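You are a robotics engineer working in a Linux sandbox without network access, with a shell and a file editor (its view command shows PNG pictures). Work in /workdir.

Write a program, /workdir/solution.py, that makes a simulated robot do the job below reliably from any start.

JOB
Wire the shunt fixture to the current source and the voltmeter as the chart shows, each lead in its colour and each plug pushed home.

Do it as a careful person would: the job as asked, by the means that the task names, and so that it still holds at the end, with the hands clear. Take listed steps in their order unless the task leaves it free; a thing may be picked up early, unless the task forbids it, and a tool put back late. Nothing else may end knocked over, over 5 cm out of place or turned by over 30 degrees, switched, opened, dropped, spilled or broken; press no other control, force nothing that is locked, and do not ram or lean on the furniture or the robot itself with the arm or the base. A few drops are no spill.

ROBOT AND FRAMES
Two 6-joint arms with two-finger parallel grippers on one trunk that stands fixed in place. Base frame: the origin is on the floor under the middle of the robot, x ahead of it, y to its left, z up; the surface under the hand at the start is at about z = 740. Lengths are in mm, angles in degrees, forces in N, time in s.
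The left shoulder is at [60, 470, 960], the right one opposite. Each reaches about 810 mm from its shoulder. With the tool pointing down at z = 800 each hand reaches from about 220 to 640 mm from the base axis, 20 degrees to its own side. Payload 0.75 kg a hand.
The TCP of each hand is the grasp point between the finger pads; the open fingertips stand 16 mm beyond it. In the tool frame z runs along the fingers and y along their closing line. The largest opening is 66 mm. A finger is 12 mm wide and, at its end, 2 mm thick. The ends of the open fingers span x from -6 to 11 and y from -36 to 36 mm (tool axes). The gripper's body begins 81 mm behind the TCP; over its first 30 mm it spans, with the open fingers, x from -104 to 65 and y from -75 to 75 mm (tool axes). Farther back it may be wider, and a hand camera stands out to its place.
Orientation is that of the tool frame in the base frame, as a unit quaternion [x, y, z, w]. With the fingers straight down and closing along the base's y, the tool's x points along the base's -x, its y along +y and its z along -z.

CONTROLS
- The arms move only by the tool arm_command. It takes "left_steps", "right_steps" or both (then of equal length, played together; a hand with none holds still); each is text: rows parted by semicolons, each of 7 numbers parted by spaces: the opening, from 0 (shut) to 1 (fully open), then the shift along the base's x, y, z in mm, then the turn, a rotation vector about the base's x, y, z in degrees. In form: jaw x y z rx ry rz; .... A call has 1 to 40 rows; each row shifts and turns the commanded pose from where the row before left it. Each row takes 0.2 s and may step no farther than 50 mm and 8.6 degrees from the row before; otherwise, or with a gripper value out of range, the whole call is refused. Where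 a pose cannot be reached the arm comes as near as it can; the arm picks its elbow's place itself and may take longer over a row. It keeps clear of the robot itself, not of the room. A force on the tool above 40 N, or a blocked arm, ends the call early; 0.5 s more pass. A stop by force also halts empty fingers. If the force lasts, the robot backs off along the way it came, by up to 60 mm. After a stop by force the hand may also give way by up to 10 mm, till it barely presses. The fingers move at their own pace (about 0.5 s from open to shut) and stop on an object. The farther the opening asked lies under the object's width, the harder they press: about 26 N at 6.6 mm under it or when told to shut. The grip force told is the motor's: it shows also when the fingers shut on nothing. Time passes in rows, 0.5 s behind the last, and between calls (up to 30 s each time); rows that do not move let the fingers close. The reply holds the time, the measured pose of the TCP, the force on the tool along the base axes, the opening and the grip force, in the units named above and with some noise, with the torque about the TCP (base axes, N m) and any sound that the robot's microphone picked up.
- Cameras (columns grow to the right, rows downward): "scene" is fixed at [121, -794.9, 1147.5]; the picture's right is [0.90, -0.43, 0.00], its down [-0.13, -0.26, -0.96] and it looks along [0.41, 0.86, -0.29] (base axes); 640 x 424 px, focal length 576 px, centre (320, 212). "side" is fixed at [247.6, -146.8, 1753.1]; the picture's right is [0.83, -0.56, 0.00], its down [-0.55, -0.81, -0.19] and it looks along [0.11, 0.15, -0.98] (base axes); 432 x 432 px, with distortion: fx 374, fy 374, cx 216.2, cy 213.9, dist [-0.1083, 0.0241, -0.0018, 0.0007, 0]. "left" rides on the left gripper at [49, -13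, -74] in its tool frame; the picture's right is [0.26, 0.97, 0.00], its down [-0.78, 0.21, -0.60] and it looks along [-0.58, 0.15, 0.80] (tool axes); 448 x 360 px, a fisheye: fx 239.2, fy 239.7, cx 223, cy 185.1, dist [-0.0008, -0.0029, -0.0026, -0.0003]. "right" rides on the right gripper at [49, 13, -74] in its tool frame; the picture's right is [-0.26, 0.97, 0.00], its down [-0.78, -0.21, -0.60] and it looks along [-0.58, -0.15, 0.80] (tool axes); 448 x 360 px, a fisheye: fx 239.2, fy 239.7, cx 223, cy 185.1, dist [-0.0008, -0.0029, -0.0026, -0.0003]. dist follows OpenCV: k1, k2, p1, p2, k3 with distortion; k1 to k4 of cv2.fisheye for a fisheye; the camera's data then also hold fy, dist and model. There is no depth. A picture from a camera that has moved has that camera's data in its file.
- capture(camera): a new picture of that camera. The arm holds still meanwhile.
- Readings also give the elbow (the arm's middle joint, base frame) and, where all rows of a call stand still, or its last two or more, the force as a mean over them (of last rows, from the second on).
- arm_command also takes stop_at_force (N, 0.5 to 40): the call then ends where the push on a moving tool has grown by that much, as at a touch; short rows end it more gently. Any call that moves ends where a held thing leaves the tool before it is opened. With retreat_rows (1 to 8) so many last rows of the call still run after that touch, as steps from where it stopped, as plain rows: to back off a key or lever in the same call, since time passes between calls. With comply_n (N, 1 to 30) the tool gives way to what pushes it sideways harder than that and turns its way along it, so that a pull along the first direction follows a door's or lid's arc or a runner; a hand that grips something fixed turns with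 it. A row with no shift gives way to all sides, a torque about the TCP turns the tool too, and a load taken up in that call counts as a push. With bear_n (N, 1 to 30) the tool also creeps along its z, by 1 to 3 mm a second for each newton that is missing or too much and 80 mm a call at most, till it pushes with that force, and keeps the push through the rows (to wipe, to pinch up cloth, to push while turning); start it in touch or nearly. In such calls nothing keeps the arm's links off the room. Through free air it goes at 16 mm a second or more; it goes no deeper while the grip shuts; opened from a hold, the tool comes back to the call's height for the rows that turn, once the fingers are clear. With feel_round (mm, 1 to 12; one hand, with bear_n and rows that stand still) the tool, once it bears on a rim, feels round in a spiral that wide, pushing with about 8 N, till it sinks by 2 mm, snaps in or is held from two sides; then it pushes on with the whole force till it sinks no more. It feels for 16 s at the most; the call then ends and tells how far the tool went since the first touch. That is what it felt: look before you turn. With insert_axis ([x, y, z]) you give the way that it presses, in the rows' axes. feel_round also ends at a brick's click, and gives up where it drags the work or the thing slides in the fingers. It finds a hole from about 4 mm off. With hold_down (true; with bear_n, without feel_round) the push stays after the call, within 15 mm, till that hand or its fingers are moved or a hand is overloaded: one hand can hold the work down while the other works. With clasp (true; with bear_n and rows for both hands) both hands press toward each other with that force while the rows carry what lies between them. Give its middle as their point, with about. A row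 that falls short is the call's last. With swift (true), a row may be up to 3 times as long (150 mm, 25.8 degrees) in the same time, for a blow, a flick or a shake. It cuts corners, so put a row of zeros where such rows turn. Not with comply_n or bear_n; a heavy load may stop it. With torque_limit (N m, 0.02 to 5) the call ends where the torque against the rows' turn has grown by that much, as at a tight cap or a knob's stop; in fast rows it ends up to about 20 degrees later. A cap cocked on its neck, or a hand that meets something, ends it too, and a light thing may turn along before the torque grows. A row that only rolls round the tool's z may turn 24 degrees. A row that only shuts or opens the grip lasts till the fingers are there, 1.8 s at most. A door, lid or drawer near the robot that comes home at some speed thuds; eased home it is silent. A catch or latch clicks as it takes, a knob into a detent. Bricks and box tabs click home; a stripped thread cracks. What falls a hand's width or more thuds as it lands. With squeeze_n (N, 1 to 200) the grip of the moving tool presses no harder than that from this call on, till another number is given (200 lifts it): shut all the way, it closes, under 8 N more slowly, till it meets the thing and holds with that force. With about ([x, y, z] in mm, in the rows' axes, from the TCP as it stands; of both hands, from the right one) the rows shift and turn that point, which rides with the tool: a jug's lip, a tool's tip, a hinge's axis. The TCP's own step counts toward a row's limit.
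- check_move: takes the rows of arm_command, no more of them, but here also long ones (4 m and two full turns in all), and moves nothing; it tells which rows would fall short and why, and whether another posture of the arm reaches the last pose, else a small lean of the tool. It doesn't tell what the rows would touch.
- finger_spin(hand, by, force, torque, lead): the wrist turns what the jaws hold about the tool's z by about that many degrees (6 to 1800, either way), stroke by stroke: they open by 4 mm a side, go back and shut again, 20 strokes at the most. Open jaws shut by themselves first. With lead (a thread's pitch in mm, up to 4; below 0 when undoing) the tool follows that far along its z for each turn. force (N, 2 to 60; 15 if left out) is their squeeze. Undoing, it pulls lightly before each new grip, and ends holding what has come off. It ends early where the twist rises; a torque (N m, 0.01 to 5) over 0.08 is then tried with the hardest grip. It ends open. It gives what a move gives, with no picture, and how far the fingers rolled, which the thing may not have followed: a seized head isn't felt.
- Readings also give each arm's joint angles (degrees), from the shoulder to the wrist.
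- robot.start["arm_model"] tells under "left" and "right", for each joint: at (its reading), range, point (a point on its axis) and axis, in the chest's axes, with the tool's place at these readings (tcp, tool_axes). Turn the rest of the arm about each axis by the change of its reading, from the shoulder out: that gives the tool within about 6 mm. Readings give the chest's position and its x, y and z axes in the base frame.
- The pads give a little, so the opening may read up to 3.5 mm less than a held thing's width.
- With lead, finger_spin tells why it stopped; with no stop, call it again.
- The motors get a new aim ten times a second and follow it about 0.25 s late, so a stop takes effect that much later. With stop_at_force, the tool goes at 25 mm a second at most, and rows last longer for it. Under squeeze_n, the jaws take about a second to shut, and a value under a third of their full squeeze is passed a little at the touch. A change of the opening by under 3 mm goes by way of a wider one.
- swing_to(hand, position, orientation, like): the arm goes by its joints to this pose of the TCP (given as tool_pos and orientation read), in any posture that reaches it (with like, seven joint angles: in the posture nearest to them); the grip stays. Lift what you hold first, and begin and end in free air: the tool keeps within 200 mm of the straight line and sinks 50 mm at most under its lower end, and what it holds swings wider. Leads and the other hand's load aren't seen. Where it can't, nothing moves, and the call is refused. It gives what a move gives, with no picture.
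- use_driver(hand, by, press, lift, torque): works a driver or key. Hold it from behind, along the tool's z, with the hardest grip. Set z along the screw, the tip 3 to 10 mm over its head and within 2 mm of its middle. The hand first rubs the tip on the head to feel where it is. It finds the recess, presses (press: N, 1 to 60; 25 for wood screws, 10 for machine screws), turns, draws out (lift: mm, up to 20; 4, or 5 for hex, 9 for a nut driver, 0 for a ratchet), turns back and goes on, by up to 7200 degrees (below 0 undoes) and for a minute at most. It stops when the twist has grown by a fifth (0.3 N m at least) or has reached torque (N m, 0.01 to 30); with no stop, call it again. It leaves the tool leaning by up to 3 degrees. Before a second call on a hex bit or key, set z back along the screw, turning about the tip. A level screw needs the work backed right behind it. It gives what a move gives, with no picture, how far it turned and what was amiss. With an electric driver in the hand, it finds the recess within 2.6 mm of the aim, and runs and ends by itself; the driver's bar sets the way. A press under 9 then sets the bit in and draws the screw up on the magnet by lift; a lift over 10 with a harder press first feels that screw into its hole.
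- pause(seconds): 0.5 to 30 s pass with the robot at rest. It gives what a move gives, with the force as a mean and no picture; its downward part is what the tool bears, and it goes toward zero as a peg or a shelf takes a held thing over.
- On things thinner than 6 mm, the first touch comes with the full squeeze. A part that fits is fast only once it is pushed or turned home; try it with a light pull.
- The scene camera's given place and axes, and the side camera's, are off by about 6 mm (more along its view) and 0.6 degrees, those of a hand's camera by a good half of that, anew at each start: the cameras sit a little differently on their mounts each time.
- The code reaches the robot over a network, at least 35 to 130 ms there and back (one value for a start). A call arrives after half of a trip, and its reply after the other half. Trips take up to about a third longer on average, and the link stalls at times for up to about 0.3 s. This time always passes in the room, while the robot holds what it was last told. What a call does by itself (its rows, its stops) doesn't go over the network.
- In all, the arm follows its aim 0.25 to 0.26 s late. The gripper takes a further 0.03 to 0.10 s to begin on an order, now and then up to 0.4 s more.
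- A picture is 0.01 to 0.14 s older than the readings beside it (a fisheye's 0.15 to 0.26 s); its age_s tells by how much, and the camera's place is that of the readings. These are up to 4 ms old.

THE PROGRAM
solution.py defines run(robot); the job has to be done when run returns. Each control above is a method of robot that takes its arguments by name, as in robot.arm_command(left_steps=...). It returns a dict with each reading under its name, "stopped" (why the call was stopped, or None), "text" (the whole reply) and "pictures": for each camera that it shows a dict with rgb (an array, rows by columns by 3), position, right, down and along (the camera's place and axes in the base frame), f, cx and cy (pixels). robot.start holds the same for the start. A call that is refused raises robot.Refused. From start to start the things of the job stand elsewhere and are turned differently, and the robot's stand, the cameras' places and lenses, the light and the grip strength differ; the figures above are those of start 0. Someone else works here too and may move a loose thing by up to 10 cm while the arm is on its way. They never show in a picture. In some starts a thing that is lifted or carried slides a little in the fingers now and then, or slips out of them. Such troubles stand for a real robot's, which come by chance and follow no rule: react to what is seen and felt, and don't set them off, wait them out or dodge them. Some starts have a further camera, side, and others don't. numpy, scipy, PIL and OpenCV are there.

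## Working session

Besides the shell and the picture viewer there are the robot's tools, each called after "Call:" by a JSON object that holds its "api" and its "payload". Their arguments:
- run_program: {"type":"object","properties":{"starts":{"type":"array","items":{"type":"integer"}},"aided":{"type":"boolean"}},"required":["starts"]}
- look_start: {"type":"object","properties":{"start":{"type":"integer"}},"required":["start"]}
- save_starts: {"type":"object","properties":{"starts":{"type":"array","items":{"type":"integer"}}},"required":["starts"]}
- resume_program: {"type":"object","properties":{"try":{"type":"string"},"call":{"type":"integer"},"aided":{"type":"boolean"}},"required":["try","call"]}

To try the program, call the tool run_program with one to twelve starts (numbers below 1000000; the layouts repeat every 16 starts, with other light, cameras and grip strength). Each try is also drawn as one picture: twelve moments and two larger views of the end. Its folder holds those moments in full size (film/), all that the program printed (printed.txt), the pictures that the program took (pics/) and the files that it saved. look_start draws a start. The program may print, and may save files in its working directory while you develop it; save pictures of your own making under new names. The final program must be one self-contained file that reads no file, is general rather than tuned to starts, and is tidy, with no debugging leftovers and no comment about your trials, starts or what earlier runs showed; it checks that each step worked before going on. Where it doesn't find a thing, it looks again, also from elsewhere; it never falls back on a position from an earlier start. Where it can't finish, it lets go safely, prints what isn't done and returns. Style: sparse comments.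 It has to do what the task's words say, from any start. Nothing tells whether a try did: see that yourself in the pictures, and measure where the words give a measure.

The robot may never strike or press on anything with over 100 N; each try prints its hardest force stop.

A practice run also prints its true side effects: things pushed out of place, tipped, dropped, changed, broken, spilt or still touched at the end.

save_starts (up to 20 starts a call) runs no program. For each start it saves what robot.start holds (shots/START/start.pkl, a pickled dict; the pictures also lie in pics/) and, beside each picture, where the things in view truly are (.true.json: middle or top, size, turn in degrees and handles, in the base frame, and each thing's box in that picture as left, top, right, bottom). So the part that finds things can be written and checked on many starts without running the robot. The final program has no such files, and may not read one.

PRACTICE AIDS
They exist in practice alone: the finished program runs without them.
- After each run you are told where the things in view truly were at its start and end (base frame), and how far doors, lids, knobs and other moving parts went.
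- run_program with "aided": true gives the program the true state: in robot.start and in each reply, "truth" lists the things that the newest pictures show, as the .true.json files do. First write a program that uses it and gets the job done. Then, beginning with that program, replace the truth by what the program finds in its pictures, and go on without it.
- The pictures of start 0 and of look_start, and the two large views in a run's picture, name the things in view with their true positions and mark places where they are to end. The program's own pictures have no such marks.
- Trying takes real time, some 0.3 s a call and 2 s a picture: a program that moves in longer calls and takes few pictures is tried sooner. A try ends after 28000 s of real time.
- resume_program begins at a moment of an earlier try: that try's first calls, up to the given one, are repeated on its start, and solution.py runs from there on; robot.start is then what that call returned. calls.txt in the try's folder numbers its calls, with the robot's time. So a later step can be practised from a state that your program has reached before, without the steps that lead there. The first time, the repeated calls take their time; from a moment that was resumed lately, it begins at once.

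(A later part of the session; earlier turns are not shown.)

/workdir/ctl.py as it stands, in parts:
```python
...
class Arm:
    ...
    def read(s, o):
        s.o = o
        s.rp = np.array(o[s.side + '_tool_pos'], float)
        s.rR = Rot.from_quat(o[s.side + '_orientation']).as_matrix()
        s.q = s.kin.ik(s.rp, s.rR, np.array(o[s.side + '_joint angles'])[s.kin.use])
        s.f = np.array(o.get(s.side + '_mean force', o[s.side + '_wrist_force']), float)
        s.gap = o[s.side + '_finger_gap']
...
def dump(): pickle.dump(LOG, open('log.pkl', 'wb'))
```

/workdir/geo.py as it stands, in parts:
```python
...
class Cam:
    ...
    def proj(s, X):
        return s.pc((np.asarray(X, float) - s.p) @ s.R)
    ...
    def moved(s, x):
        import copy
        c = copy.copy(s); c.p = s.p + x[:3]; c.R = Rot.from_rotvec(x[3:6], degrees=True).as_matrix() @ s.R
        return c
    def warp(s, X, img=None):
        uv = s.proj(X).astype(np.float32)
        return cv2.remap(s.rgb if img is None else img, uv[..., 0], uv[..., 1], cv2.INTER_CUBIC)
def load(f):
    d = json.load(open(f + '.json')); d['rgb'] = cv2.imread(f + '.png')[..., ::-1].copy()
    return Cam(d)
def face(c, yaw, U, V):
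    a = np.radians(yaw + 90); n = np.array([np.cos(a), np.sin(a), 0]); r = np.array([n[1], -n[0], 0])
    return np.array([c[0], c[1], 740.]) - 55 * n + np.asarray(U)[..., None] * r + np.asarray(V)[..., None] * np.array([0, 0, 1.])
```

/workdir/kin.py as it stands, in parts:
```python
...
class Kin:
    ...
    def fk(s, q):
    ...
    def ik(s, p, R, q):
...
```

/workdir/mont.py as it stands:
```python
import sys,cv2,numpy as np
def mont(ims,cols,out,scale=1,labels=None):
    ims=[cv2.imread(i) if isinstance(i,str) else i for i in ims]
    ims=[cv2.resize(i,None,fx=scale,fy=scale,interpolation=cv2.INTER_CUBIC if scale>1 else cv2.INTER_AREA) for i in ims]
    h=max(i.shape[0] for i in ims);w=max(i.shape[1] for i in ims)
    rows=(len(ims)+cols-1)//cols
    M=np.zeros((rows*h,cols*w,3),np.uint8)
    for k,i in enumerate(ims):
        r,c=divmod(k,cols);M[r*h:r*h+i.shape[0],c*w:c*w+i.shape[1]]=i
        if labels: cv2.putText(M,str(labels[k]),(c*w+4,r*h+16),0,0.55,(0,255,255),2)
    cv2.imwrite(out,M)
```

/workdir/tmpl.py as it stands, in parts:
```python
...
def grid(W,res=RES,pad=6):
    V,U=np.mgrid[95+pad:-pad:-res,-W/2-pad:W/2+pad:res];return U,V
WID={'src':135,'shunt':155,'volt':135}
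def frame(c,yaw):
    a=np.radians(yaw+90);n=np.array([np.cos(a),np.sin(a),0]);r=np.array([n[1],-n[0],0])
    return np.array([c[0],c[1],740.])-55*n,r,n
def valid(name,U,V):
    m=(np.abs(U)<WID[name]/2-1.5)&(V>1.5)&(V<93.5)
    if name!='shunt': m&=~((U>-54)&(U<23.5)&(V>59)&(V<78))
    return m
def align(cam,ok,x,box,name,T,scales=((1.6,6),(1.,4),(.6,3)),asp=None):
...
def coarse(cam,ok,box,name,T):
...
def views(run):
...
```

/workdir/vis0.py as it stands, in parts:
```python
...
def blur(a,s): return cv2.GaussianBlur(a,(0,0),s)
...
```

```bash
cd /workdir; cat > t13.py <<'E'
from tmpl import *
VS=pickle.load(open('vs3.pkl','rb'));T={}
def build(VS,name):
    U,V=grid(WID[name]);S=0;N=0;C=0;vm=valid(name,U,V)
    for c,nm,box,x in VS:
        if nm!=name: continue
        cm=c.moved(x);X=face(*box,U,V);I=cm.warp(X).astype(np.float32);m=cm.warp(X,c.ok.astype(np.float32))>.99
        g=I.mean(2);b=blur(g*(m&vm),25)/(blur((m&vm).astype(np.float32),25)+1e-4)
        w=m*cv2.distanceTransform(m.astype(np.uint8),cv2.DIST_L2,3).clip(0,10)*(130/np.linalg.norm(X-cm.p,axis=-1))**8
        S=S+w[...,None]*I/(b[...,None]+3);N=N+w
    return (S/(N[...,None]+1e-9)).astype(np.float32)
for it in range(3):
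    for n in WID: T[n]=build(VS,n)
    VS=[(c,n,b,align(c,c.ok,x,b,n,T[n].mean(2),scales=((.6,3),))[0]) for c,n,b,x in VS]
for n in WID: T[n]=build(VS,n)
pickle.dump((VS,T),open('vs4.pkl','wb'))
ims=[]
for n in WID:
    im=(T[n][...,::-1]*(190 if n=='shunt' else 90)).clip(0,255).astype(np.uint8);im=cv2.resize(im,None,fx=2,fy=2,interpolation=cv2.INTER_CUBIC)
    px=lambda u,v:(int(round((u+WID[n]/2+6)/.2+.5)),int(round((101-v)/.2+.5)))
    cv2.rectangle(im,px(-WID[n]/2,93),px(WID[n]/2,-2),(0,255,0))
    for u in ((-58.5,-19.5,19.5,58.5) if n=='shunt' else (-39,0,39)): cv2.drawMarker(im,px(u,34.3),(0,255,255),0,14)
    ims.append(im)
mont(ims,2,'v/a.png')
E
python3 t13.py
```

```text
(no output)
```

View /workdir/v/a.png

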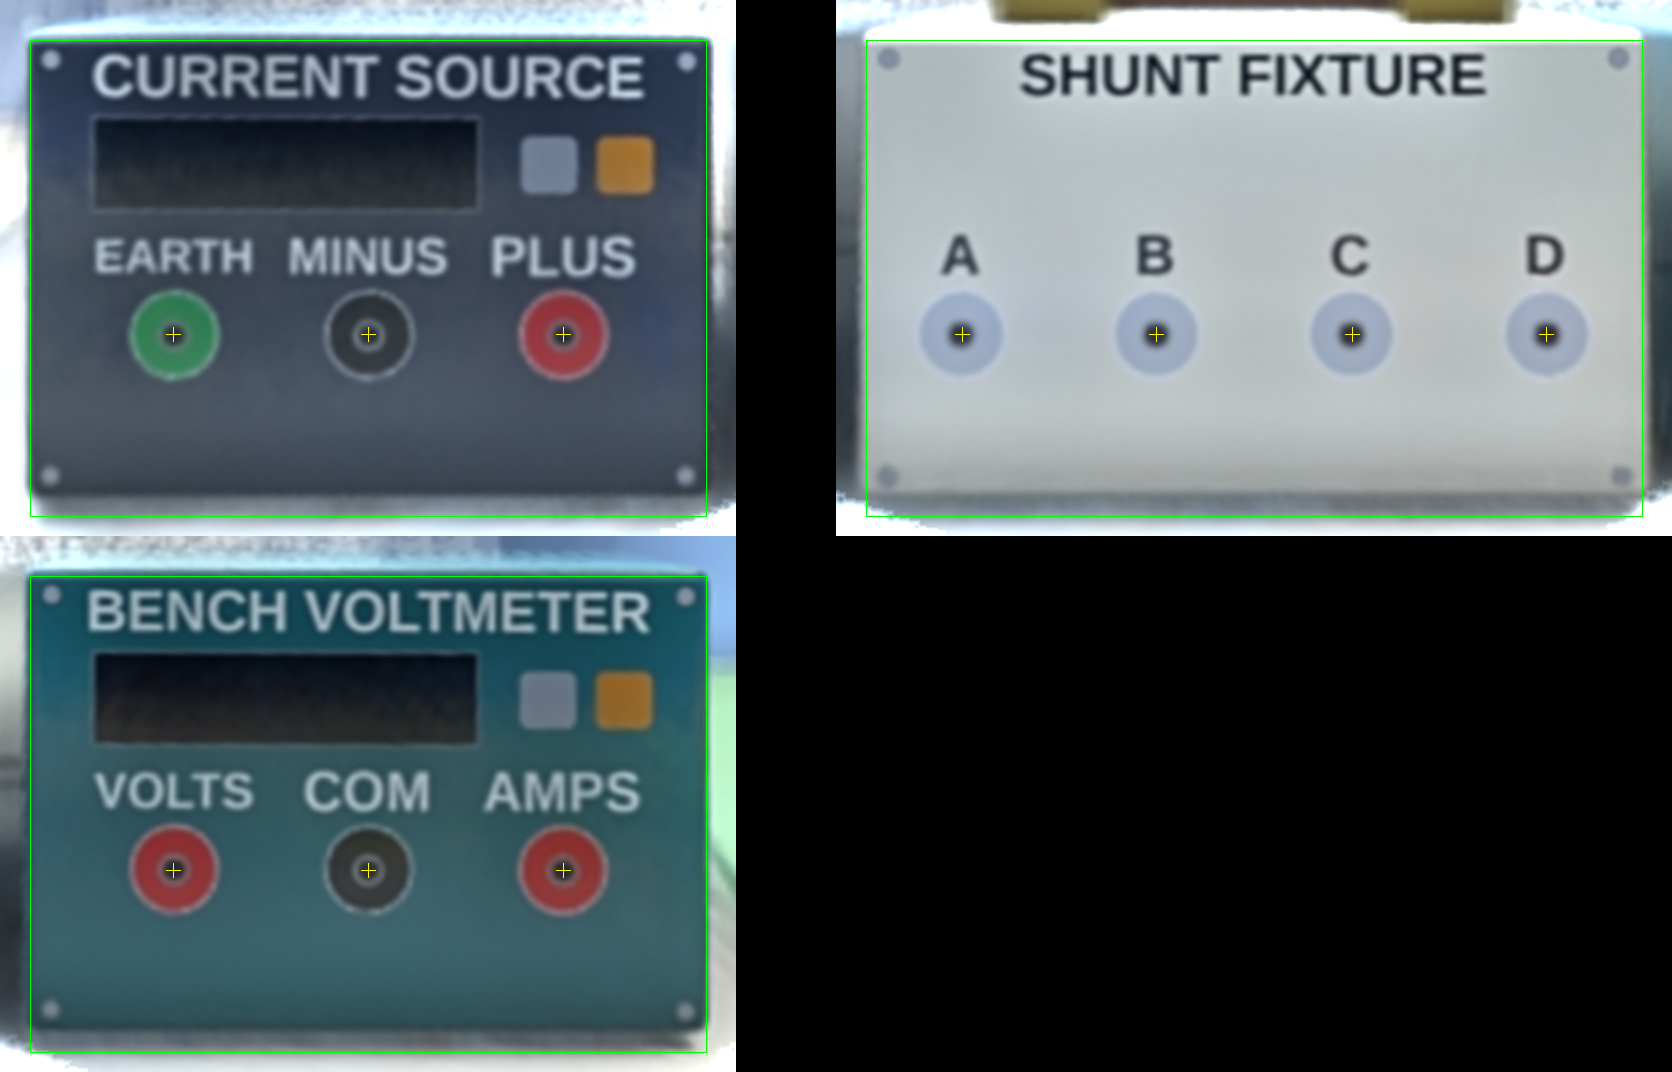

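```bash
cd /workdir; cat > t14.py <<'E'
from tmpl import *
from kin import Kin
VS,T=pickle.load(open('vs4.pkl','rb'));T={k:v.mean(2) for k,v in T.items()}
import os
if not os.path.exists('obs.pkl'):
  O={}
  for run in [f'008_start{k}' for k in (1,2,4,6,9,12)]+['003_start0','003_start3']:
    vs,B,st=views(run)
    for c in vs:
        if c.tag and c.tag[0]=='f' and c.tag[1].isdigit(): continue
        for name,box in B.items():
            X=face(*box,0.,47.);uv=c.proj(X)
            if not(60<uv[0]<390 and 30<uv[1]<340) or np.linalg.norm(X-c.p)>330: continue
            s,x=coarse(c,c.ok,box,name,T[name]);r=align(c,c.ok,x,box,name,T[name])
            if r is None or r[1]<.85 or r[2]<.3: continue
            cm=c.moved(r[0]);R=cm.R@c.mount.R.T;p=cm.p-R@c.mount.p+[0,0,1.8]
            k=Kin(st,c.side);q=k.ik(c.tp,c.tR,np.array(c.o[c.side+'_joint angles'])[k.use])
            O.setdefault((run,c.side),[]).append((name,box,c.tp,c.tR,p,R,k.fk(q)[2],r[3],q))
  pickle.dump(O,open('obs.pkl','wb'))
O=pickle.load(open('obs.pkl','rb'))
for key,L in O.items():
    E=np.array([np.r_[p-tp,Rot.from_matrix(R@tR.T).as_rotvec(degrees=True)] for n,b,tp,tR,p,R,J,H,q in L])
    def boxJ(n,b,p):
        M=np.zeros((6,3));M[0,0]=M[1,1]=1;M[5,2]=1;M[:3,2]=np.cross([0,0,1.],p-np.r_[b[0],740])*np.pi/180
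        return np.hstack([M*(n==k) for k in T])
    W=np.array([1,1,1,2,2,2.]);out=[]
    for model in ('const','joint'):
        A=np.vstack([np.hstack([np.eye(6) if model=='const' else J,boxJ(n,b,p)])*W[:,None] for n,b,tp,tR,p,R,J,H,q in L]);y=(E*W).ravel()
        P=np.diag(np.r_[[.05]*6,[2]*9]);x=np.linalg.lstsq(np.vstack([A,P]),np.r_[y,np.zeros(15)],rcond=None)[0]
        out+=[((A@x-y).reshape(-1,6)/W).std(0),x[:6]]
    print(key,len(L),'const',out[0],'joint',out[2],out[3])
E
python3 t14.py
```

```text
('008_start1', 'left') 7 const [1.01 0.52 1.65 0.27 0.46 0.31] joint [0.34 0.55 1.58 0.15 0.38 0.15] [ 0.47 -1.42  1.89  1.06 -1.94  2.94]
('008_start1', 'right') 7 const [1.44 1.93 1.22 0.39 0.26 0.62] joint [0.89 0.33 1.18 0.17 0.22 0.17] [ 1.41 -0.41  0.1  -3.11  0.24  1.64]
('008_start2', 'left') 7 const [0.79 0.47 1.77 0.28 0.49 0.31] joint [0.41 0.54 1.64 0.15 0.27 0.19] [-0.09 -0.38 -0.18  0.86  1.37 -2.51]
('008_start2', 'right') 7 const [3.56 4.01 1.57 0.65 1.02 1.33] joint [0.98 0.7  1.23 0.12 0.24 0.11] [ 3.16 -0.61  0.78 -6.48 -2.    4.1 ]
('008_start4', 'left') 7 const [1.81 0.93 1.7  0.11 0.4  0.51] joint [0.78 0.82 1.81 0.11 0.34 0.38] [ 1.09 -1.68  2.03  0.27 -2.47  0.67]
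('008_start4', 'right') 10 const [3.4  2.35 1.78 0.8  0.75 1.03] joint [1.42 0.65 1.9  0.24 0.31 0.41] [ 2.09 -1.82  2.22 -1.55 -3.48  6.69]
('008_start6', 'left') 6 const [0.47 0.89 2.1  0.15 0.84 0.35] joint [0.82 0.86 1.82 0.16 0.32 0.3 ] [-1.05 -0.49 -0.14  2.41  2.12  0.07]
('008_start6', 'right') 8 const [1.   1.82 1.02 0.63 0.29 0.31] joint [0.67 1.23 1.   0.17 0.2  0.14] [ 1.21 -0.52  0.4  -2.04 -0.06 -7.26]
('008_start9', 'left') 7 const [1.35 1.97 2.13 0.28 0.2  0.46] joint [0.85 0.5  1.95 0.18 0.39 0.2 ] [ 1.34 -0.42 -0.02 -2.41 -0.15 -3.02]
('008_start9', 'right') 7 const [1.23 0.74 0.87 0.18 0.42 0.31] joint [0.59 0.37 0.92 0.28 0.25 0.19] [-0.57 -0.   -0.48  0.13  3.01 -1.51]
('008_start12', 'left') 7 const [0.46 0.56 1.84 0.22 0.4  0.16] joint [0.4  0.57 1.66 0.21 0.34 0.2 ] [ 0.62 -0.73  0.59  0.64 -0.76  0.01]
('008_start12', 'right') 7 const [0.66 0.41 1.18 0.33 0.35 0.32] joint [0.56 0.52 1.18 0.24 0.18 0.21] [-0.23 -0.18 -0.31  0.15  1.87 -4.38]
('003_start0', 'left') 31 const [0.45 0.5  1.1  0.14 0.55 0.24] joint [0.58 0.46 1.16 0.09 0.32 0.13] [-1.12 -0.44 -0.27  3.29  1.8  -6.14]
('003_start0', 'right') 34 const [0.57 1.27 0.79 0.14 0.4  0.34] joint [0.49 0.92 0.82 0.13 0.21 0.12] [-1.03 -0.64  0.46  3.47  0.51  0.49]
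('003_start3', 'left') 34 const [0.7  1.18 0.93 0.14 0.52 0.45] joint [0.49 0.67 0.93 0.09 0.24 0.13] [-1.08 -0.79  0.24  4.01  1.09  1.61]
('003_start3', 'right') 31 const [0.62 0.53 1.08 0.09 0.49 0.2 ] joint [0.48 0.74 1.23 0.09 0.32 0.16] [ 0.55 -1.28  1.42  1.09 -1.5  -3.4 ]
```

```bash
cd /workdir; cat > t15.py <<'E'
from tmpl import *
O=pickle.load(open('obs.pkl','rb'));names=['src','shunt','volt']
def boxJ(n,b,p):
    M=np.zeros((6,3));M[0,0]=M[1,1]=1;M[5,2]=1;M[:3,2]=np.cross([0,0,1.],p-np.r_[b[0],740])*np.pi/180
    return np.hstack([M*(n==k) for k in names])
W=np.array([1,1,1,2,2,2.]);keys=list(O)
def feats(tp,tR,J,side,p):
    g=-J[2]*180/np.pi/400   # lever of a load at the tool about each joint
    return np.c_[np.eye(6)[:,[0,2]],J[:,1]*g[1],J[:,2]*g[2],J[:,4]*g[4],J[:,3]*g[3],np.r_[tR[:,2],0,0,0],np.r_[tR[:,0],0,0,0],np.r_[0,0,0,tR[:,1]]]
for use in ([],[1],[1,2],[0,1,2,3,4,5],[1,6,7,8],list(range(9))):
    rows=[];ys=[];n=len(keys)
    for i,key in enumerate(keys):
        for nm,b,tp,tR,p,R,J,H,q in O[key]:
            A=np.zeros((6,15*n+len(use)));A[:,15*i:15*i+6]=J;A[:,15*i+6:15*i+15]=boxJ(nm,b,p);A[:,15*n:]=feats(tp,tR,J,key[1],p)[:,use]
            rows.append(A*W[:,None]);ys.append(np.r_[p-tp,Rot.from_matrix(R@tR.T).as_rotvec(degrees=True)]*W)
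    A=np.vstack(rows);y=np.concatenate(ys);P=np.diag(np.r_[np.tile(np.r_[[.1]*6,[2]*9],n),[.01]*len(use)])
    x=np.linalg.lstsq(np.vstack([A,P]),np.r_[y,np.zeros(len(P))],rcond=None)[0];r=(y-A@x).reshape(-1,6)/W
    d=x[:15*n].reshape(n,15)
    print(use,r.std(0),x[15*n:],'\n    off',d[:,:6].mean(0),d[:,:6].std(0),'\n    box',d[:,6:].mean(0))
k=0
for key in keys[:4]:
    for nm,b,tp,tR,p,R,J,H,q in O[key]: print(key,nm,tp,r[k]);k+=1
E
python3 t15.py
```

```text
[] [0.65 0.71 1.26 0.18 0.3  0.19] [] 
    off [ 0.42 -0.74  0.55  0.11 -0.02 -0.62] [1.22 0.51 0.85 2.65 1.81 3.61] 
    box [-0.03 -0.19  0.25  0.04  0.06 -0.27 -0.08  0.16 -0.17]
[1] [0.57 0.71 1.28 0.16 0.31 0.18] [2.53] 
    off [ 0.44 -0.42  0.49  0.02 -0.19 -0.4 ] [1.22 0.52 0.86 2.65 1.81 3.61] 
    box [-0.01 -0.18  0.22  0.02  0.06 -0.26 -0.06  0.15 -0.13]
[1, 2] [0.52 0.71 1.26 0.15 0.33 0.18] [ 4.71 -0.35] 
    off [ 0.46  0.36  0.37 -0.04 -0.27 -0.19] [1.22 0.53 0.87 2.65 1.81 3.61] 
    box [-0.01 -0.17  0.18 -0.02  0.05 -0.26 -0.06  0.13 -0.08]
[0, 1, 2, 3, 4, 5] [0.53 0.58 1.02 0.22 0.31 0.2 ] [-3.85  3.27  0.2  -3.03  6.69  4.37] 
    off [ 0.12 -0.12  1.83 -0.45 -0.24 -0.75] [1.22 0.53 0.87 2.64 1.81 3.61] 
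    box [ 0.02 -0.2   0.2  -0.01  0.05 -0.24 -0.02  0.17 -0.09]
[1, 6, 7, 8] [0.52 0.69 0.91 0.17 0.3  0.17] [-7.61 -8.55  4.18  0.68] 
    off [-0.05 -0.24 -0.55 -0.38  0.24 -0.85] [1.21 0.52 0.86 2.62 1.81 3.59] 
    box [-0.01 -0.1   0.2   0.08  0.04 -0.24 -0.07  0.08 -0.1 ]
[0, 1, 2, 3, 4, 5, 6, 7, 8] [0.51 0.59 0.81 0.19 0.31 0.19] [ -0.98 -14.8    0.96  -2.86  -1.86  -1.69 -11.23   3.73   1.16] 
    off [-0.03 -1.81  1.27 -0.53  0.79 -0.71] [1.21 0.52 0.87 2.62 1.8  3.6 ] 
    box [ 0.04 -0.15  0.19 -0.03  0.03 -0.23 -0.01  0.13 -0.08]
('008_start1', 'left') src [367.51 131.17 886.22] [-0.71 -0.51  0.52  0.1  -0.51 -0.12]
('008_start1', 'left') shunt [368.01   9.98 885.27] [-0.49 -0.67  0.62 -0.19 -0.21  0.18]
('008_start1', 'left') shunt [410.69 -10.32 810.79] [ 0.2   0.58 -0.53 -0.19  0.21 -0.16]
('008_start1', 'left') shunt [411.24  28.18 802.36] [-0.27  0.94  0.3  -0.12  0.48 -0.02]
('008_start1', 'left') src [407.7   98.46 805.21] [ 0.4  -0.41 -0.85 -0.05 -0.44 -0.07]
('008_start1', 'left') src [411.52 140.56 802.33] [ 0.26  0.16 -0.35 -0.08 -0.53 -0.05]
('008_start1', 'left') src [408.44 178.39 801.32] [ 0.14  0.57 -0.14 -0.11 -0.68 -0.09]
('008_start1', 'right') volt [ 368.36 -133.65  880.66] [ 0.1   0.12 -0.57 -0.3  -0.21 -0.18]
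('008_start1', 'right') shunt [368.75  -7.74 883.57] [ 0.79  0.77  0.72 -0.58  0.09 -0.14]
('008_start1', 'right') shunt [412.7  -11.44 808.55] [ 0.22 -0.14  0.25 -0.24  0.53  0.09]
('008_start1', 'right') shunt [412.41 -48.39 804.06] [-0.22 -0.62  0.2  -0.3   0.42 -0.21]
('008_start1', 'right') volt [ 410.97 -118.53  801.63] [-0.41  0.47 -0.17  0.14 -0.09  0.14]
('008_start1', 'right') volt [ 410.77 -160.33  801.18] [-0.23  0.14 -0.32  0.16 -0.06  0.15]
('008_start1', 'right') volt [ 410.5  -199.07  800.69] [-0.05  0.04  0.25  0.2   0.07 -0.08]
('008_start2', 'left') src [369.8  131.39 888.06] [-0.42  0.34 -0.48  0.38 -0.21 -0.01]
('008_start2', 'left') shunt [367.81  11.84 884.5 ] [-0.41  0.13  1.27  0.07 -0.08  0.2 ]
('008_start2', 'left') shunt [409.84 -11.48 811.68] [ 0.26 -0.15  0.59 -0.14  0.41 -0.2 ]
('008_start2', 'left') shunt [413.13  30.61 802.05] [ 0.07  0.71  0.6  -0.11  0.53  0.08]
('008_start2', 'left') src [407.69  97.37 803.49] [ 0.34 -0.64 -0.68 -0.03 -0.1  -0.31]
('008_start2', 'left') src [410.17 138.88 803.13] [ 0.31 -0.42 -0.8  -0.05 -0.04 -0.03]
('008_start2', 'left') src [410.38 179.47 802.11] [-0.02  0.04 -1.14 -0.1  -0.38  0.12]
('008_start2', 'right') volt [ 368.98 -131.55  881.07] [-0.17  0.96  0.04 -0.08 -0.4  -0.03]
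('008_start2', 'right') shunt [370.3  -11.32 887.24] [ 0.96  1.27  0.39 -0.38 -0.21 -0.01]
('008_start2', 'right') shunt [411.93  -7.21 812.54] [ 0.59 -0.37  0.09 -0.32  0.44 -0.07]
('008_start2', 'right') shunt [411.67 -51.24 803.68] [-0.16 -0.89 -0.08 -0.36  0.38 -0.24]
('008_start2', 'right') volt [ 409.75 -117.94  803.45] [-0.4   0.65 -0.08  0.05 -0.1   0.06]
('008_start2', 'right') volt [ 411.81 -160.    802.04] [-0.5  -0.02 -0.13 -0.01 -0.18 -0.02]
('008_start2', 'right') volt [ 410.5  -199.5   800.89] [-0.5  -0.57  0.26  0.   -0.19 -0.15]
```

```bash
cd /workdir; mkdir -p src; cat > src/a_base.py <<'E'
"""Wire the shunt fixture to the current source and the voltmeter.

Units are mm, degrees and N. All seeing is done with the two hand cameras.
"""
import copy
import itertools

import cv2
import numpy as np
from scipy.ndimage import map_coordinates
from scipy.optimize import least_squares
from scipy.spatial.transform import Rotation

CHART = {'red': ('PLUS', 'A'), 'blue': ('C', 'COM'), 'yellow': ('B', 'VOLTS'), 'black': ('MINUS', 'D')}
TABLE = 740.
UP = np.array([0., 0., 1.])

# A plug along its axis, from the middle of its body: half length, radius, neck, pin and cable.
BODY, RADIUS = 15.8, 6.05
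NECK, NECK_RADII = 26.3, (4.4, 2.85)
TIP, PIN_RADIUS, CABLE_RADIUS = 30.3, 1.7, 1.9


def unit(v):
    return v / np.linalg.norm(v, axis=-1, keepdims=True)


def turn(vector):
    return Rotation.from_rotvec(vector, degrees=True).as_matrix()


def turn_of(matrix):
    return Rotation.from_matrix(matrix).as_rotvec(degrees=True)


def heading(yaw, pitch=0.):
    y, p = np.radians(yaw), np.radians(pitch)
    return np.stack([np.cos(y) * np.cos(p), np.sin(y) * np.cos(p), np.sin(p) + 0 * y], -1)


def tool_axes(pitch=0., yaw=0., roll=0.):
    """Fingers down, leaning forward by pitch and to the left by roll."""
    return Rotation.from_euler('ZXY', [yaw, roll, -pitch], degrees=True).as_matrix() @ np.diag([-1., 1., -1.])


def lattice(*axes):
    return np.stack(np.meshgrid(*axes, indexing='ij'), -1).reshape(-1, len(axes))


def blur(image, sigma):
    return cv2.GaussianBlur(image, (0, 0), sigma)


def sample(image, pixels):
    return map_coordinates(image, [pixels[..., 1], pixels[..., 0]], order=1, mode='nearest')


def grow(mask, pixels):
    return cv2.dilate(mask.astype(np.uint8), np.ones((2 * pixels + 1,) * 2, np.uint8)) > 0


class Camera:
    """A fisheye picture and the pose (p, R) it was taken from; clear marks the pixels of use."""

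    def __init__(self, picture):
        self.rgb = np.asarray(picture['rgb'], np.float32) / 255
        self.clear = np.ones(self.rgb.shape[:2], bool)
        self.p = np.array(picture['position'], float)
        self.R = Rotation.from_matrix(np.array([picture[k] for k in ('right', 'down', 'along')]).T).as_matrix()
        self.focal = np.array([picture['f'], picture['fy']])
        self.centre = np.array([picture['cx'], picture['cy']])
        self.dist = picture['dist']

    def at(self, p, R):
        other = copy.copy(self)
        other.p, other.R = p, R
        return other

    def nudged(self, x):
        return self.at(self.p + x[:3], turn(x[3:]) @ self.R)

    def project(self, points):
        v = (np.asarray(points, float) - self.p) @ self.R
        r = np.hypot(v[..., 0], v[..., 1]) + 1e-9
        angle = np.arctan2(r, v[..., 2])
        angle = angle * np.polyval([*self.dist[3::-1], 1], angle ** 2)
        return v[..., :2] * (angle / r)[..., None] * self.focal + self.centre

    def unwarp(self, points):
        """The colours at a grid of points in space, and where they are to be seen."""
        uv = self.project(points).astype(np.float32)
        seen = cv2.remap(self.clear.astype(np.float32), uv, None, cv2.INTER_LINEAR) > .99
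        return cv2.remap(self.rgb, uv, None, cv2.INTER_LINEAR), seen

    def silhouette(self, solids):
        """Mask of convex solids, each given by points."""
        mask = np.zeros(self.clear.shape, np.uint8)
        for points in solids:
            uv = np.clip(self.project(points).reshape(-1, 2), -2000, 2000)
            cv2.fillConvexPoly(mask, cv2.convexHull(uv.round().astype(np.int32)), 1)
        return mask > 0

    def without(self, solids, margin=2):
        other = copy.copy(self)
        other.clear = self.clear & ~grow(self.silhouette(solids), margin)
        return other


# Sections of a finger: distance from its end, front x, back x, and y beyond half the gap
# (inner front, inner back, outer).
FINGER = np.array([[0, -1.2, 8.4, 0, 0, 2.4], [25, -10.3, 13.5, 2.5, 2.5, 12.9], [44, -17, 17.3, 4.4, 5.9, 21],
                   [50.5, -18.7, 16.5, 4.8, 7.3, 30], [58, -21, 24, 5.4, 6.1, 31], [69, -23.7, 26, 6.3, 11, 29],
                   [76, -22.3, 18, 6, 12, 30], [110, -47, 18, -27, 6, 33]])
FINGER_END = 16.


def finger_solids(gap, side):
    corners = np.stack([np.c_[FINGER[:, i], side * (gap / 2 + FINGER[:, j]), FINGER_END - FINGER[:, 0]]
                        for i, j in ((1, 3), (2, 4), (2, 5), (1, 5))], 1)
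    rings = np.concatenate([corners, (corners + np.roll(corners, 1, 1)) / 2], 1)
    return [np.vstack(pair) for pair in zip(rings, rings[1:])]


def fit_mount(camera, gap):
    """Correct a camera's pose in the tool frame by the outline of the open fingers; also tell the fit's quality."""
    points, normals = [], []
    for side in (-1, 1):
        front, back, end = np.linspace(3, 58, 14), np.linspace(3, 46, 14), np.linspace(.3, 6.9, 6)
        for edge, outward in (
                (np.c_[-1.2 - .364 * front, side * (gap / 2 + .1 * front), FINGER_END - front], [-1, 0, 0]),
                (np.c_[8.4 + .203 * back, side * (gap / 2 + 2.4 + .419 * back), FINGER_END - back], [1, side, 0]),
                (np.c_[end, np.full(6, side * (gap / 2 + .1)), np.full(6, FINGER_END)], [0, 0, 1])):
            uv = camera.project(edge)
            normal = unit(np.gradient(uv, axis=0))[:, ::-1] * [1, -1]
            points.append(edge)
            normals.append(normal * np.sign(((camera.project(edge + np.multiply(outward, .3)) - uv) * normal).sum()))
    points, normals = np.vstack(points), np.vstack(normals)
    grey = camera.rgb.mean(2)
    shifts = lattice(*[np.arange(-10, 10.1, .7)] * 2, np.arange(-21, 21.1, 1.5)) @ camera.R.T
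    uv, soft = camera.project(points - shifts[:, None]), blur(np.sqrt(grey), 1.5)
    contrast = np.clip(sample(soft, uv + 2 * normals) - sample(soft, uv - 2 * normals), -.1, .2)
    x, grey = np.r_[shifts[contrast.mean(1).argmax()], 0, 0, 0], blur(grey, .8)
    for reach in (5, 3, 2):
        steps = np.arange(-reach, reach + .01, .1)
        uv = camera.nudged(x).project(points)[:, None] + steps[:, None] * normals[:, None]
        slope = sample(grey, uv + .8 * normals[:, None]) - sample(grey, uv - .8 * normals[:, None])
        found, weight = uv[np.arange(len(uv)), slope.argmax(1)], np.clip(slope.max(1) / .08, 0, 1)

        def misfit(x):
            return ((camera.nudged(x).project(points) - found) * normals).sum(1)

        x = least_squares(lambda x: np.r_[misfit(x) * weight, x * [.1, .1, .1, 1, 1, 1]], x,
                          loss='soft_l1', f_scale=.4).x
    return camera.nudged(x), np.mean(weight * (np.abs(misfit(x)) < .6))


E
cat > src/b_panel.py <<'E'
SOCKET_HEIGHT, BOX_HEIGHT, BOX_DEPTH = 36.1, 95., 110.
LETTER_WIDTH = {'I': .278, ' ': .278, 'M': .833, 'O': .778, **dict.fromkeys('FLT', .611),
                **dict.fromkeys('EPSVX', .667)}


def local_contrast(rgb, mask, fine, coarse):
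    weight = mask.astype(np.float32)[..., None]
    fine, coarse = (blur(rgb * weight, s) / (blur(weight, s)[..., None] + 1e-4) for s in (fine, coarse))
    return (fine - coarse) / (coarse + .04) * weight


class Box:
    """An instrument: the design of its front and where it stands.

    The box's own frame lies on the table under the middle of the front, x into the box and y to the left.
    """

    def __init__(self, title, width, paint, ink, rings, meter):
        self.title, self.width, self.meter = title, width, meter
        self.sockets = {name: 39. * ((len(rings) - 1) / 2 - i) for i, name in enumerate(rings)}
        self.origin, self.yaw = None, 0.
        self.design = self.draw(paint, ink, rings)

    def draw(self, paint, ink, rings):
        image = np.full((int(BOX_HEIGHT * 10), int(self.width * 10), 3), paint, np.float32)

        def pixel(y, z):
            return int(round((self.width / 2 - y) * 10)), int(round((BOX_HEIGHT - z) * 10))

        def write(text, y, z, room):
            widths = np.array([LETTER_WIDTH.get(letter, .722) for letter in text])
            size = min(11.45, room / widths.sum())
            lefts = y + size * (widths.sum() / 2 - np.cumsum(widths) + widths)
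            for letter, left, width in zip(text, lefts, widths):
                if letter == ' ':
                    continue
                glyph = cv2.putText(np.zeros((300, 300), np.uint8), letter, (30, 240), cv2.FONT_HERSHEY_SIMPLEX, 8, 1, 36)
                u, v, w, h = cv2.boundingRect(glyph)
                u0, v0 = pixel(left - .05 * size, z + .35 * size)
                u1, v1 = pixel(left - (width - .04) * size, z - .35 * size)
                image[v0:v1, u0:u1][cv2.resize(glyph[v:v + h, u:u + w], (u1 - u0, v1 - v0)) > 0] = ink

        write(self.title, 0, 87.4, 113.6)
        for y, z in itertools.product((4 - self.width / 2, self.width / 2 - 4), (8, 91)):
            cv2.circle(image, pixel(y, z), 20, (135, 142, 158), -1)
        for name, y in self.sockets.items():
            write(name, y, 51.7, 32.7)
            rim = ink if self.meter else rings[name]
            for radius, colour in ((89, rim), (84, rings[name]), (33, (115, 118, 128)), (21, (30, 30, 32))):
                cv2.circle(image, pixel(y, SOCKET_HEIGHT), radius, colour, -1)
        if self.meter:
            for left, right, bottom, top, colour in ((55.4, -22.4, 60.5, 79.6, (105, 115, 125)),
                                                     (54.7, -21.7, 61.2, 78.9, (30, 32, 36)),
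                                                     (-30.6, -41.8, 64.3, 75.6, (115, 128, 150)),
                                                     (-45.8, -57, 64.3, 75.6, (160, 112, 48))):
                cv2.rectangle(image, pixel(left, top), pixel(right, bottom), colour, -1)
        return image / 255

    @property
    def axes(self):
        return turn([0, 0, self.yaw])

    def socket(self, name):
        return self.origin + self.axes @ [0, self.sockets[name], SOCKET_HEIGHT]

    def solid(self):
        corners = lattice([0, BOX_DEPTH], np.linspace(-.5, .5, 7) * self.width, [0, BOX_HEIGHT])
        return self.origin + corners @ self.axes.T

    def front(self, step, side=0, over=0):
        """A grid of points over the front, wider by side and taller by over, in the box's frame."""
        y = self.width / 2 + side - step * (np.arange(round((self.width + 2 * side) / step)) + .5)
        z = BOX_HEIGHT + over - step * (np.arange(round((BOX_HEIGHT + 2 * over) / step)) + .5)
        return np.stack(np.broadcast_arrays(0., y, z[:, None]), -1)

    def template(self, step):
        points = self.front(step)
        y, z = points[..., 1], points[..., 2]
        matt = (np.abs(y) < self.width / 2 - 1.2) & (z > 5.2) & (z < BOX_HEIGHT - 1.2)
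        if self.meter:
            matt &= ~((np.abs(y - 16.5) < 36) & (np.abs(z - 70) < 6.5))
        return points, cv2.resize(self.design, y.shape[::-1], interpolation=cv2.INTER_AREA), matt

    def relative(self, camera):
        return camera.at(self.axes.T @ (camera.p - self.origin), self.axes.T @ camera.R)

    def place(self, camera, relative):
        """Stand the box where a camera that has this pose in the box's frame sees it."""
        self.yaw = turn_of(camera.R @ relative.R.T)[2]
        middle = camera.p + camera.R @ relative.R.T @ (UP * SOCKET_HEIGHT - relative.p)
        self.origin = np.r_[middle[:2], TABLE]

    def search(self, camera, yaws, rolls):
        """Look for the front anywhere ahead; give the camera's rough pose in the box's frame."""
        step, side, over = 2., 120, 36
        _, design, matt = self.template(step)
        design = local_contrast(design, matt, .8, 3.5).mean(2)
        points, matt = self.front(step, side, over), matt.astype(np.float32)
        best, found = 0, None

        def correlate(image, kernel):
            return cv2.matchTemplate(image, kernel, cv2.TM_CCORR)

        for distance, yaw, roll in itertools.product(np.geomspace(80, 340, 31), yaws, rolls):
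            trial = camera.at(np.array([-distance, 0, camera.p[2] - TABLE]), turn([0, 0, -yaw]) @ turn([roll, 0, 0]) @ camera.R)
            rgb, seen = trial.unwarp(points)
            image = local_contrast(rgb, seen, .6, 3.5).mean(2)
            covered = np.maximum(correlate(seen.astype(np.float32), design ** 2), 0) + .2 * (design ** 2).sum()
            score = correlate(image, design) / np.sqrt((np.maximum(correlate(image ** 2, matt), 0) + .1) * covered)
            if score.max() > best:
                row, column = np.unravel_index(score.argmax(), score.shape)
                best, found = score.max(), trial.nudged(np.array([0, column * step - side, row * step - over, 0, 0, 0]))
        return found

    def align(self, camera, shift, tilt, blurs=(2.5, 1.4, .7), start=np.zeros(6)):
        """Refine a camera's pose in the box's frame, known to about shift and tilt; also tell the match."""
        prior = np.diag(np.repeat([shift, tilt], 3) ** -2.)
        x, match = start, 0.
        for fine in blurs:
            step = max(fine * .6, .5)
            points, design, matt = self.template(step)
            scales = fine / step, (2 + 2 * fine) / step
            design = blur(design, .0022 * np.linalg.norm(camera.p - UP * 50) / step)
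            for _ in range(5):
                now = camera.nudged(x)
                rgb, seen = now.unwarp(points)
                seen &= matt
                inner = ~grow(~seen, 1)
                if inner.sum() * step ** 2 < 300:
                    return camera, 0.
                image, model = (local_contrast(a, seen, *scales) for a in (rgb, design))
                gain = (image * model)[inner].sum() / (model ** 2)[inner].sum()
                if gain < .1:
                    return camera, 0.
                down, across = (g[inner] for g in np.gradient((image / gain + model) / 2, step, axis=(0, 1)))
                ray = (points[inner] - now.p)[:, None]
                slope = np.stack([(across * ray[..., 1] + down * ray[..., 2]) / ray[..., 0], -across, -down], -1)
                jacobian = np.concatenate([slope, np.radians(np.cross(ray, slope))], -1).reshape(-1, 6)
                error = (image / gain - model)[inner]
                noise = .7 * model[inner].std()
                trust = 1 / (1 + blur(((image / gain - model) ** 2).mean(2), 1)[inner] / noise ** 2)
                weighted = jacobian.T * np.repeat(trust, 3) * step ** 2 / (noise ** 2 * 12 * fine)
                change = np.linalg.solve(weighted @ jacobian + prior, weighted @ error.ravel() - prior @ x)
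                x = np.r_[x[:3] + change[:3], turn_of(turn(change[3:]) @ turn(x[3:]))]
                a, b = (v[inner] * trust[:, None] ** .5 for v in (image, model))
                match = (a * b).sum() / np.sqrt((a * a).sum() * (b * b).sum())
                if np.abs(change).max() < .05 * fine:
                    break
        return camera.nudged(x), match


def instruments():
    red, black, light = (160, 55, 58), (54, 56, 58), (178, 190, 202)
    return [Box('CURRENT SOURCE', 135, (62, 70, 86), light, {'EARTH': (55, 130, 85), 'MINUS': black, 'PLUS': red}, True),
            Box('SHUNT FIXTURE', 155, (184, 191, 192), (35, 36, 40), dict.fromkeys('ABCD', (156, 168, 188)), False),
            Box('BENCH VOLTMETER', 135, (50, 95, 104), light, {'VOLTS': red, 'COM': black, 'AMPS': red}, True)]


E
cat > t16.py <<'E'
exec(open('src/a_base.py').read()+open('src/b_panel.py').read())
import pickle
from mont import mont
import geo
VS,T=pickle.load(open('vs4.pkl','rb'));ims=[]
for b,n in zip(instruments(),('src','shunt','volt')):
    P=b.front(.2);t=T[n]*(190 if n=='shunt' else 90)
    uv=np.stack([(-P[...,1]+b.width/2+6)/.4,(101-(P[...,2]-1.8))/.4],-1).astype(np.float32)
    t=cv2.remap(t,uv,None,cv2.INTER_CUBIC);d=blur(cv2.resize(b.design,t.shape[1::-1],interpolation=cv2.INTER_AREA),2.2)*255
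    ims+=[d[...,::-1].astype(np.uint8),(128+(t-blur(t,25))-(d-blur(d,25))).clip(0,255)[...,::-1].astype(np.uint8)]
mont(ims,2,'v/a.png',.9)
E
python3 t16.py
```

```text
(no output)
```

View /workdir/v/a.png

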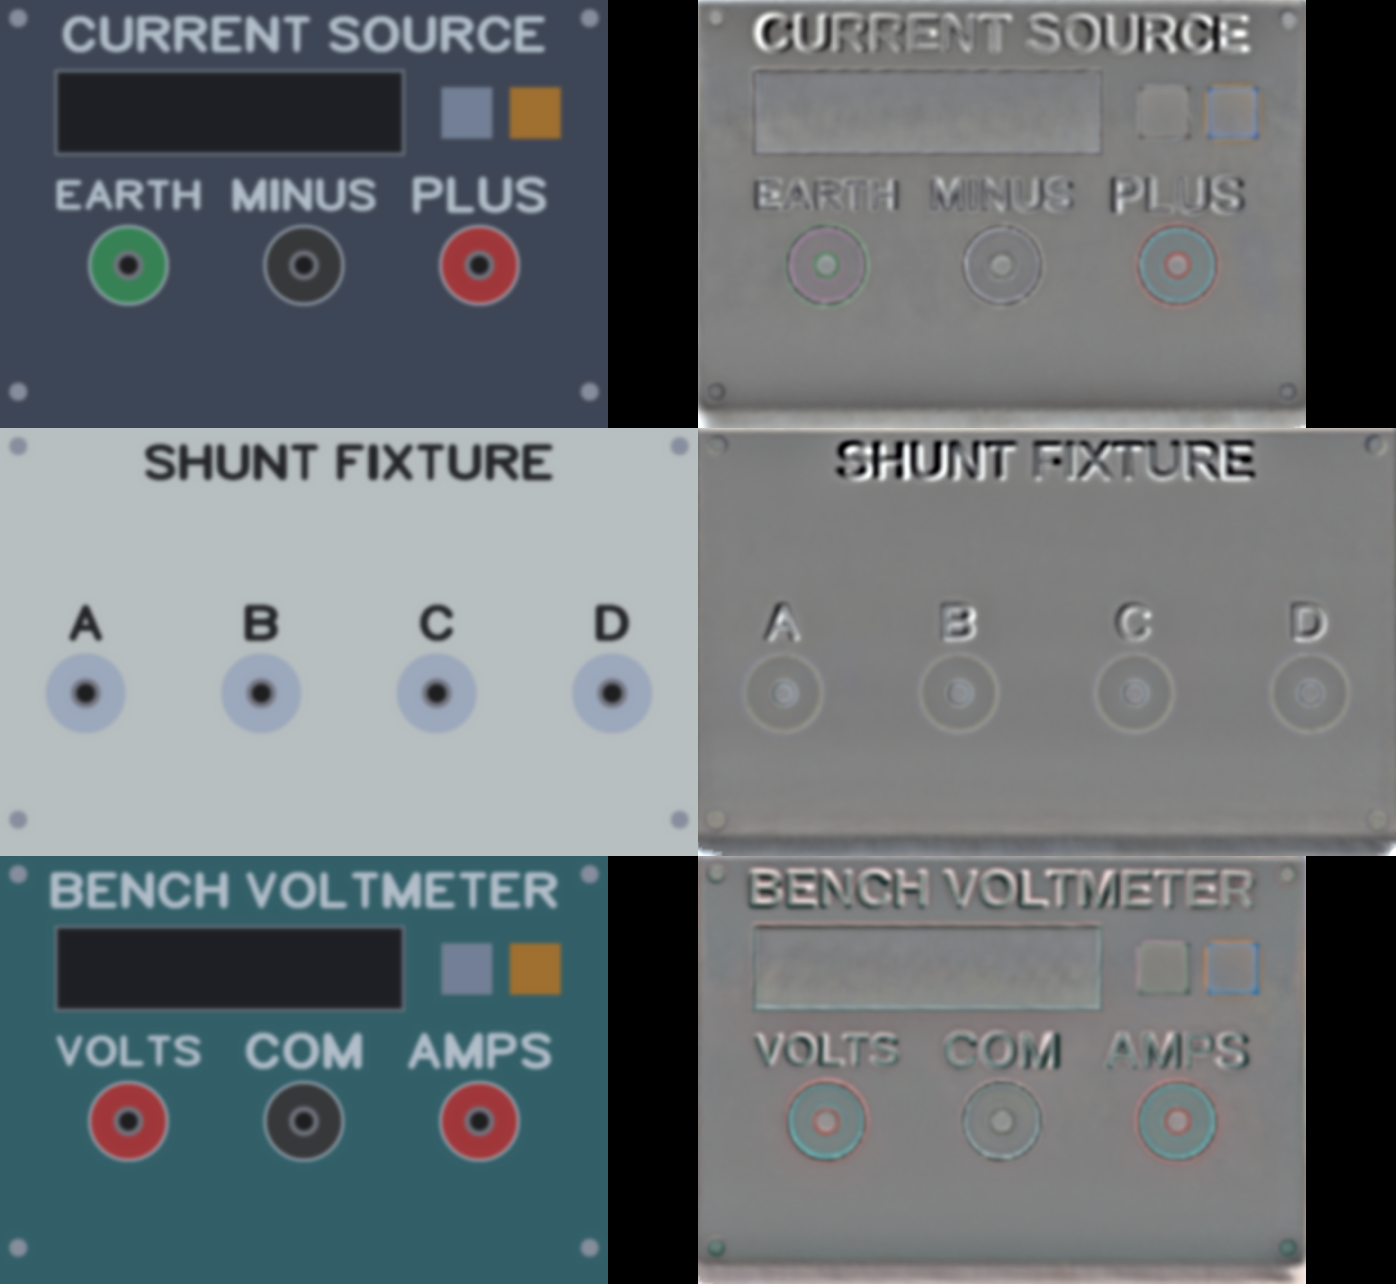

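```bash
cd /workdir; python3 - <<'E'
s=open('src/b_panel.py').read()
a=s.index("        def write(");b=s.index("        for y, z in itertools")
s=s[:a]+'''        def write(text, y, z, width, height):
            advance = np.array([LETTER_WIDTH.get(letter, .722) - .074 * text.startswith('LT', i)
                                for i, letter in enumerate(text)])
            size = width / advance.sum()
            for letter, left in zip(text, y + width / 2 - size * (np.cumsum(advance) - advance)):
                if letter == ' ':
                    continue
                glyph = np.zeros((300, 300), np.uint8)
                u, v, w, h = cv2.boundingRect(cv2.putText(glyph, letter, (30, 240), cv2.FONT_HERSHEY_SIMPLEX, 8, 1, 42))
                before, after = SIDE_BEARING.get(letter, (.06, .04))
                u0, v0 = pixel(left - before * size, z + height / 2)
                u1, v1 = pixel(left - (LETTER_WIDTH.get(letter, .722) - after) * size, z - height / 2)
                image[v0:v1, u0:u1][cv2.resize(glyph[v:v + h, u:u + w], (u1 - u0, v1 - v0)) > 0] = ink

        write(self.title, 0, 87.8, self.title_width, 8.3)
'''+s[b:]
s=s.replace("write(name, y, 51.7, 32.7)","write(name, y, 51.7, 32.7, 8)")
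s=s.replace("def local_contrast","SIDE_BEARING = {'I': (.06, .06), **dict.fromkeys('HMNU', (.06, .06)), **dict.fromkeys('COS', (.03, .03)),\n                **dict.fromkeys('ATVX', (.01, .01))}\n\n\ndef local_contrast").replace(".667)}\n\n\nSIDE",".667)}\nSIDE")
open('src/b_panel.py','w').write(s)
E
cat > t17.py <<'E'
src=open('src/a_base.py').read()+open('src/b_panel.py').read()
src=src.replace("write(self.title, 0, 87.8, self.title_width, 8.3)","[write(*w) for w in WORDS]").replace("write(name, y, 51.7, 32.7, 8)","pass")
exec(src)
import pickle
from mont import mont
from scipy.optimize import minimize
VS,T=pickle.load(open('vs4.pkl','rb'));ims=[];WORDS=[]
red, black, light = (160, 55, 58), (54, 56, 58), (178, 190, 202)
ARG=[((62, 70, 86), light, {'EARTH': (55, 130, 85), 'MINUS': black, 'PLUS': red}),((184, 191, 192), (35, 36, 40), dict.fromkeys('ABCD', (156, 168, 188))),((50, 95, 104), light, {'VOLTS': red, 'COM': black, 'AMPS': red})]
for b,n,arg in zip(instruments(),('src','shunt','volt'),ARG):
    P=b.front(.2);t=T[n]*(190 if n=='shunt' else 90)
    def get(h):
        y,z=P[...,1],P[...,2]-50;w=1+h[6]*y*1e-4+h[7]*z*1e-4
        y,z=(y*(1+h[0]/100)+h[1]*z/100+h[2])/w,(z*(1+h[3]/100)+h[4]*y/100+h[5])/w+50
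        u=cv2.remap(t,np.stack([(-y+b.width/2+6)/.4,(101-(z-1.8))/.4],-1).astype(np.float32),None,cv2.INTER_CUBIC);return u
    def rend():
        return blur(cv2.resize(b.draw(*arg),P.shape[1::-1],interpolation=cv2.INTER_AREA),2.5)*255
    hp=lambda a:a-blur(a,10)
    WORDS=[];d=hp(rend());y,z=P[...,1],P[...,2]
    m=(np.hypot(np.abs(y)-b.width/2+4,np.abs(z-49.5)-41.5)<2.8)|((np.abs(z-36)<10)&(np.abs(y)<b.width/2-5))
    h=least_squares(lambda h:(hp(get(h))-d)[m].ravel(),np.zeros(8)+.01,diff_step=None,jac=lambda h:np.array([((hp(get(h+e))-hp(get(h-e)))[m].ravel())/.2 for e in np.eye(8)*.1]).T,max_nfev=8).x;print(n,h.round(2))
    t2=get(h);tt=hp(t2);done=[]
    for w in [(b.title,0,87.8,{'src':112,'shunt':94.5,'volt':114}[n],8.3)]+[(k,y0,51.7,8.3 if n=='shunt' else {'PLUS':30,'COM':26.5}.get(k,32.5),8) for k,y0 in b.sockets.items()]:
        x=np.array(w[1:],float);mm=(np.abs(y-x[0])<x[2]/2+2)&(np.abs(z-x[1])<5.5)
        def res(x):
            global WORDS
            WORDS=[(w[0],*x)];return (tt-hp(rend()))[mm].ravel()
        for it in range(4):
            r=res(x);J=np.array([(res(x+e)-res(x-e))/.6 for e in np.eye(4)*.3]).T;x=x-np.linalg.lstsq(J,r,rcond=None)[0]
        print('  ',w[0],x.round(2),(x[0]-w[1]).round(2),res(x).std());done.append((w[0],*x))
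    WORDS=done;d=rend();ims+=[(128+tt-hp(d)).clip(0,255)[...,::-1].astype(np.uint8)]
mont(ims,2,'v/a.png',.9)
E
python3 t17.py
```

```text
src [-0.07 -0.19 -0.14 -0.37  0.1  -0.13 -0.3  -0.34]
   CURRENT SOURCE [  0.05  87.85 110.54   8.71] 0.05 13.280351
   EARTH [39.07 51.83 31.87  6.78] 0.07 6.6604133
   MINUS [ 0.21 51.93 32.22  7.54] 0.21 8.140705
   PLUS [-38.89  51.81  29.33   8.19] 0.11 6.662069
shunt [-0.03  0.33  0.21 -0.6  -0.01 -0.11  0.11  0.35]
   SHUNT FIXTURE [ 0.01 88.4  93.7   8.69] 0.01 16.748295
   A [58.68 52.24  7.81  8.65] 0.18 11.300524
   B [19.81 52.11  7.94  8.12] 0.31 7.4777155
   C [-19.33  52.1    7.93   8.49] 0.17 9.48198
   D [-58.29  52.17   8.44   8.05] 0.21 5.743483
volt [-0.26 -0.1  -0.01 -0.42  0.29  0.12 -0.15 -0.15]
   BENCH VOLTMETER [  0.05  87.94 113.24   8.4 ] 0.05 12.973869
   VOLTS [38.93 51.8  32.04  7.36] -0.07 5.8410277
   COM [ 0.31 51.87 25.8   8.36] 0.31 9.323636
   AMPS [-38.79  51.83  31.94   8.32] 0.21 10.060774
```

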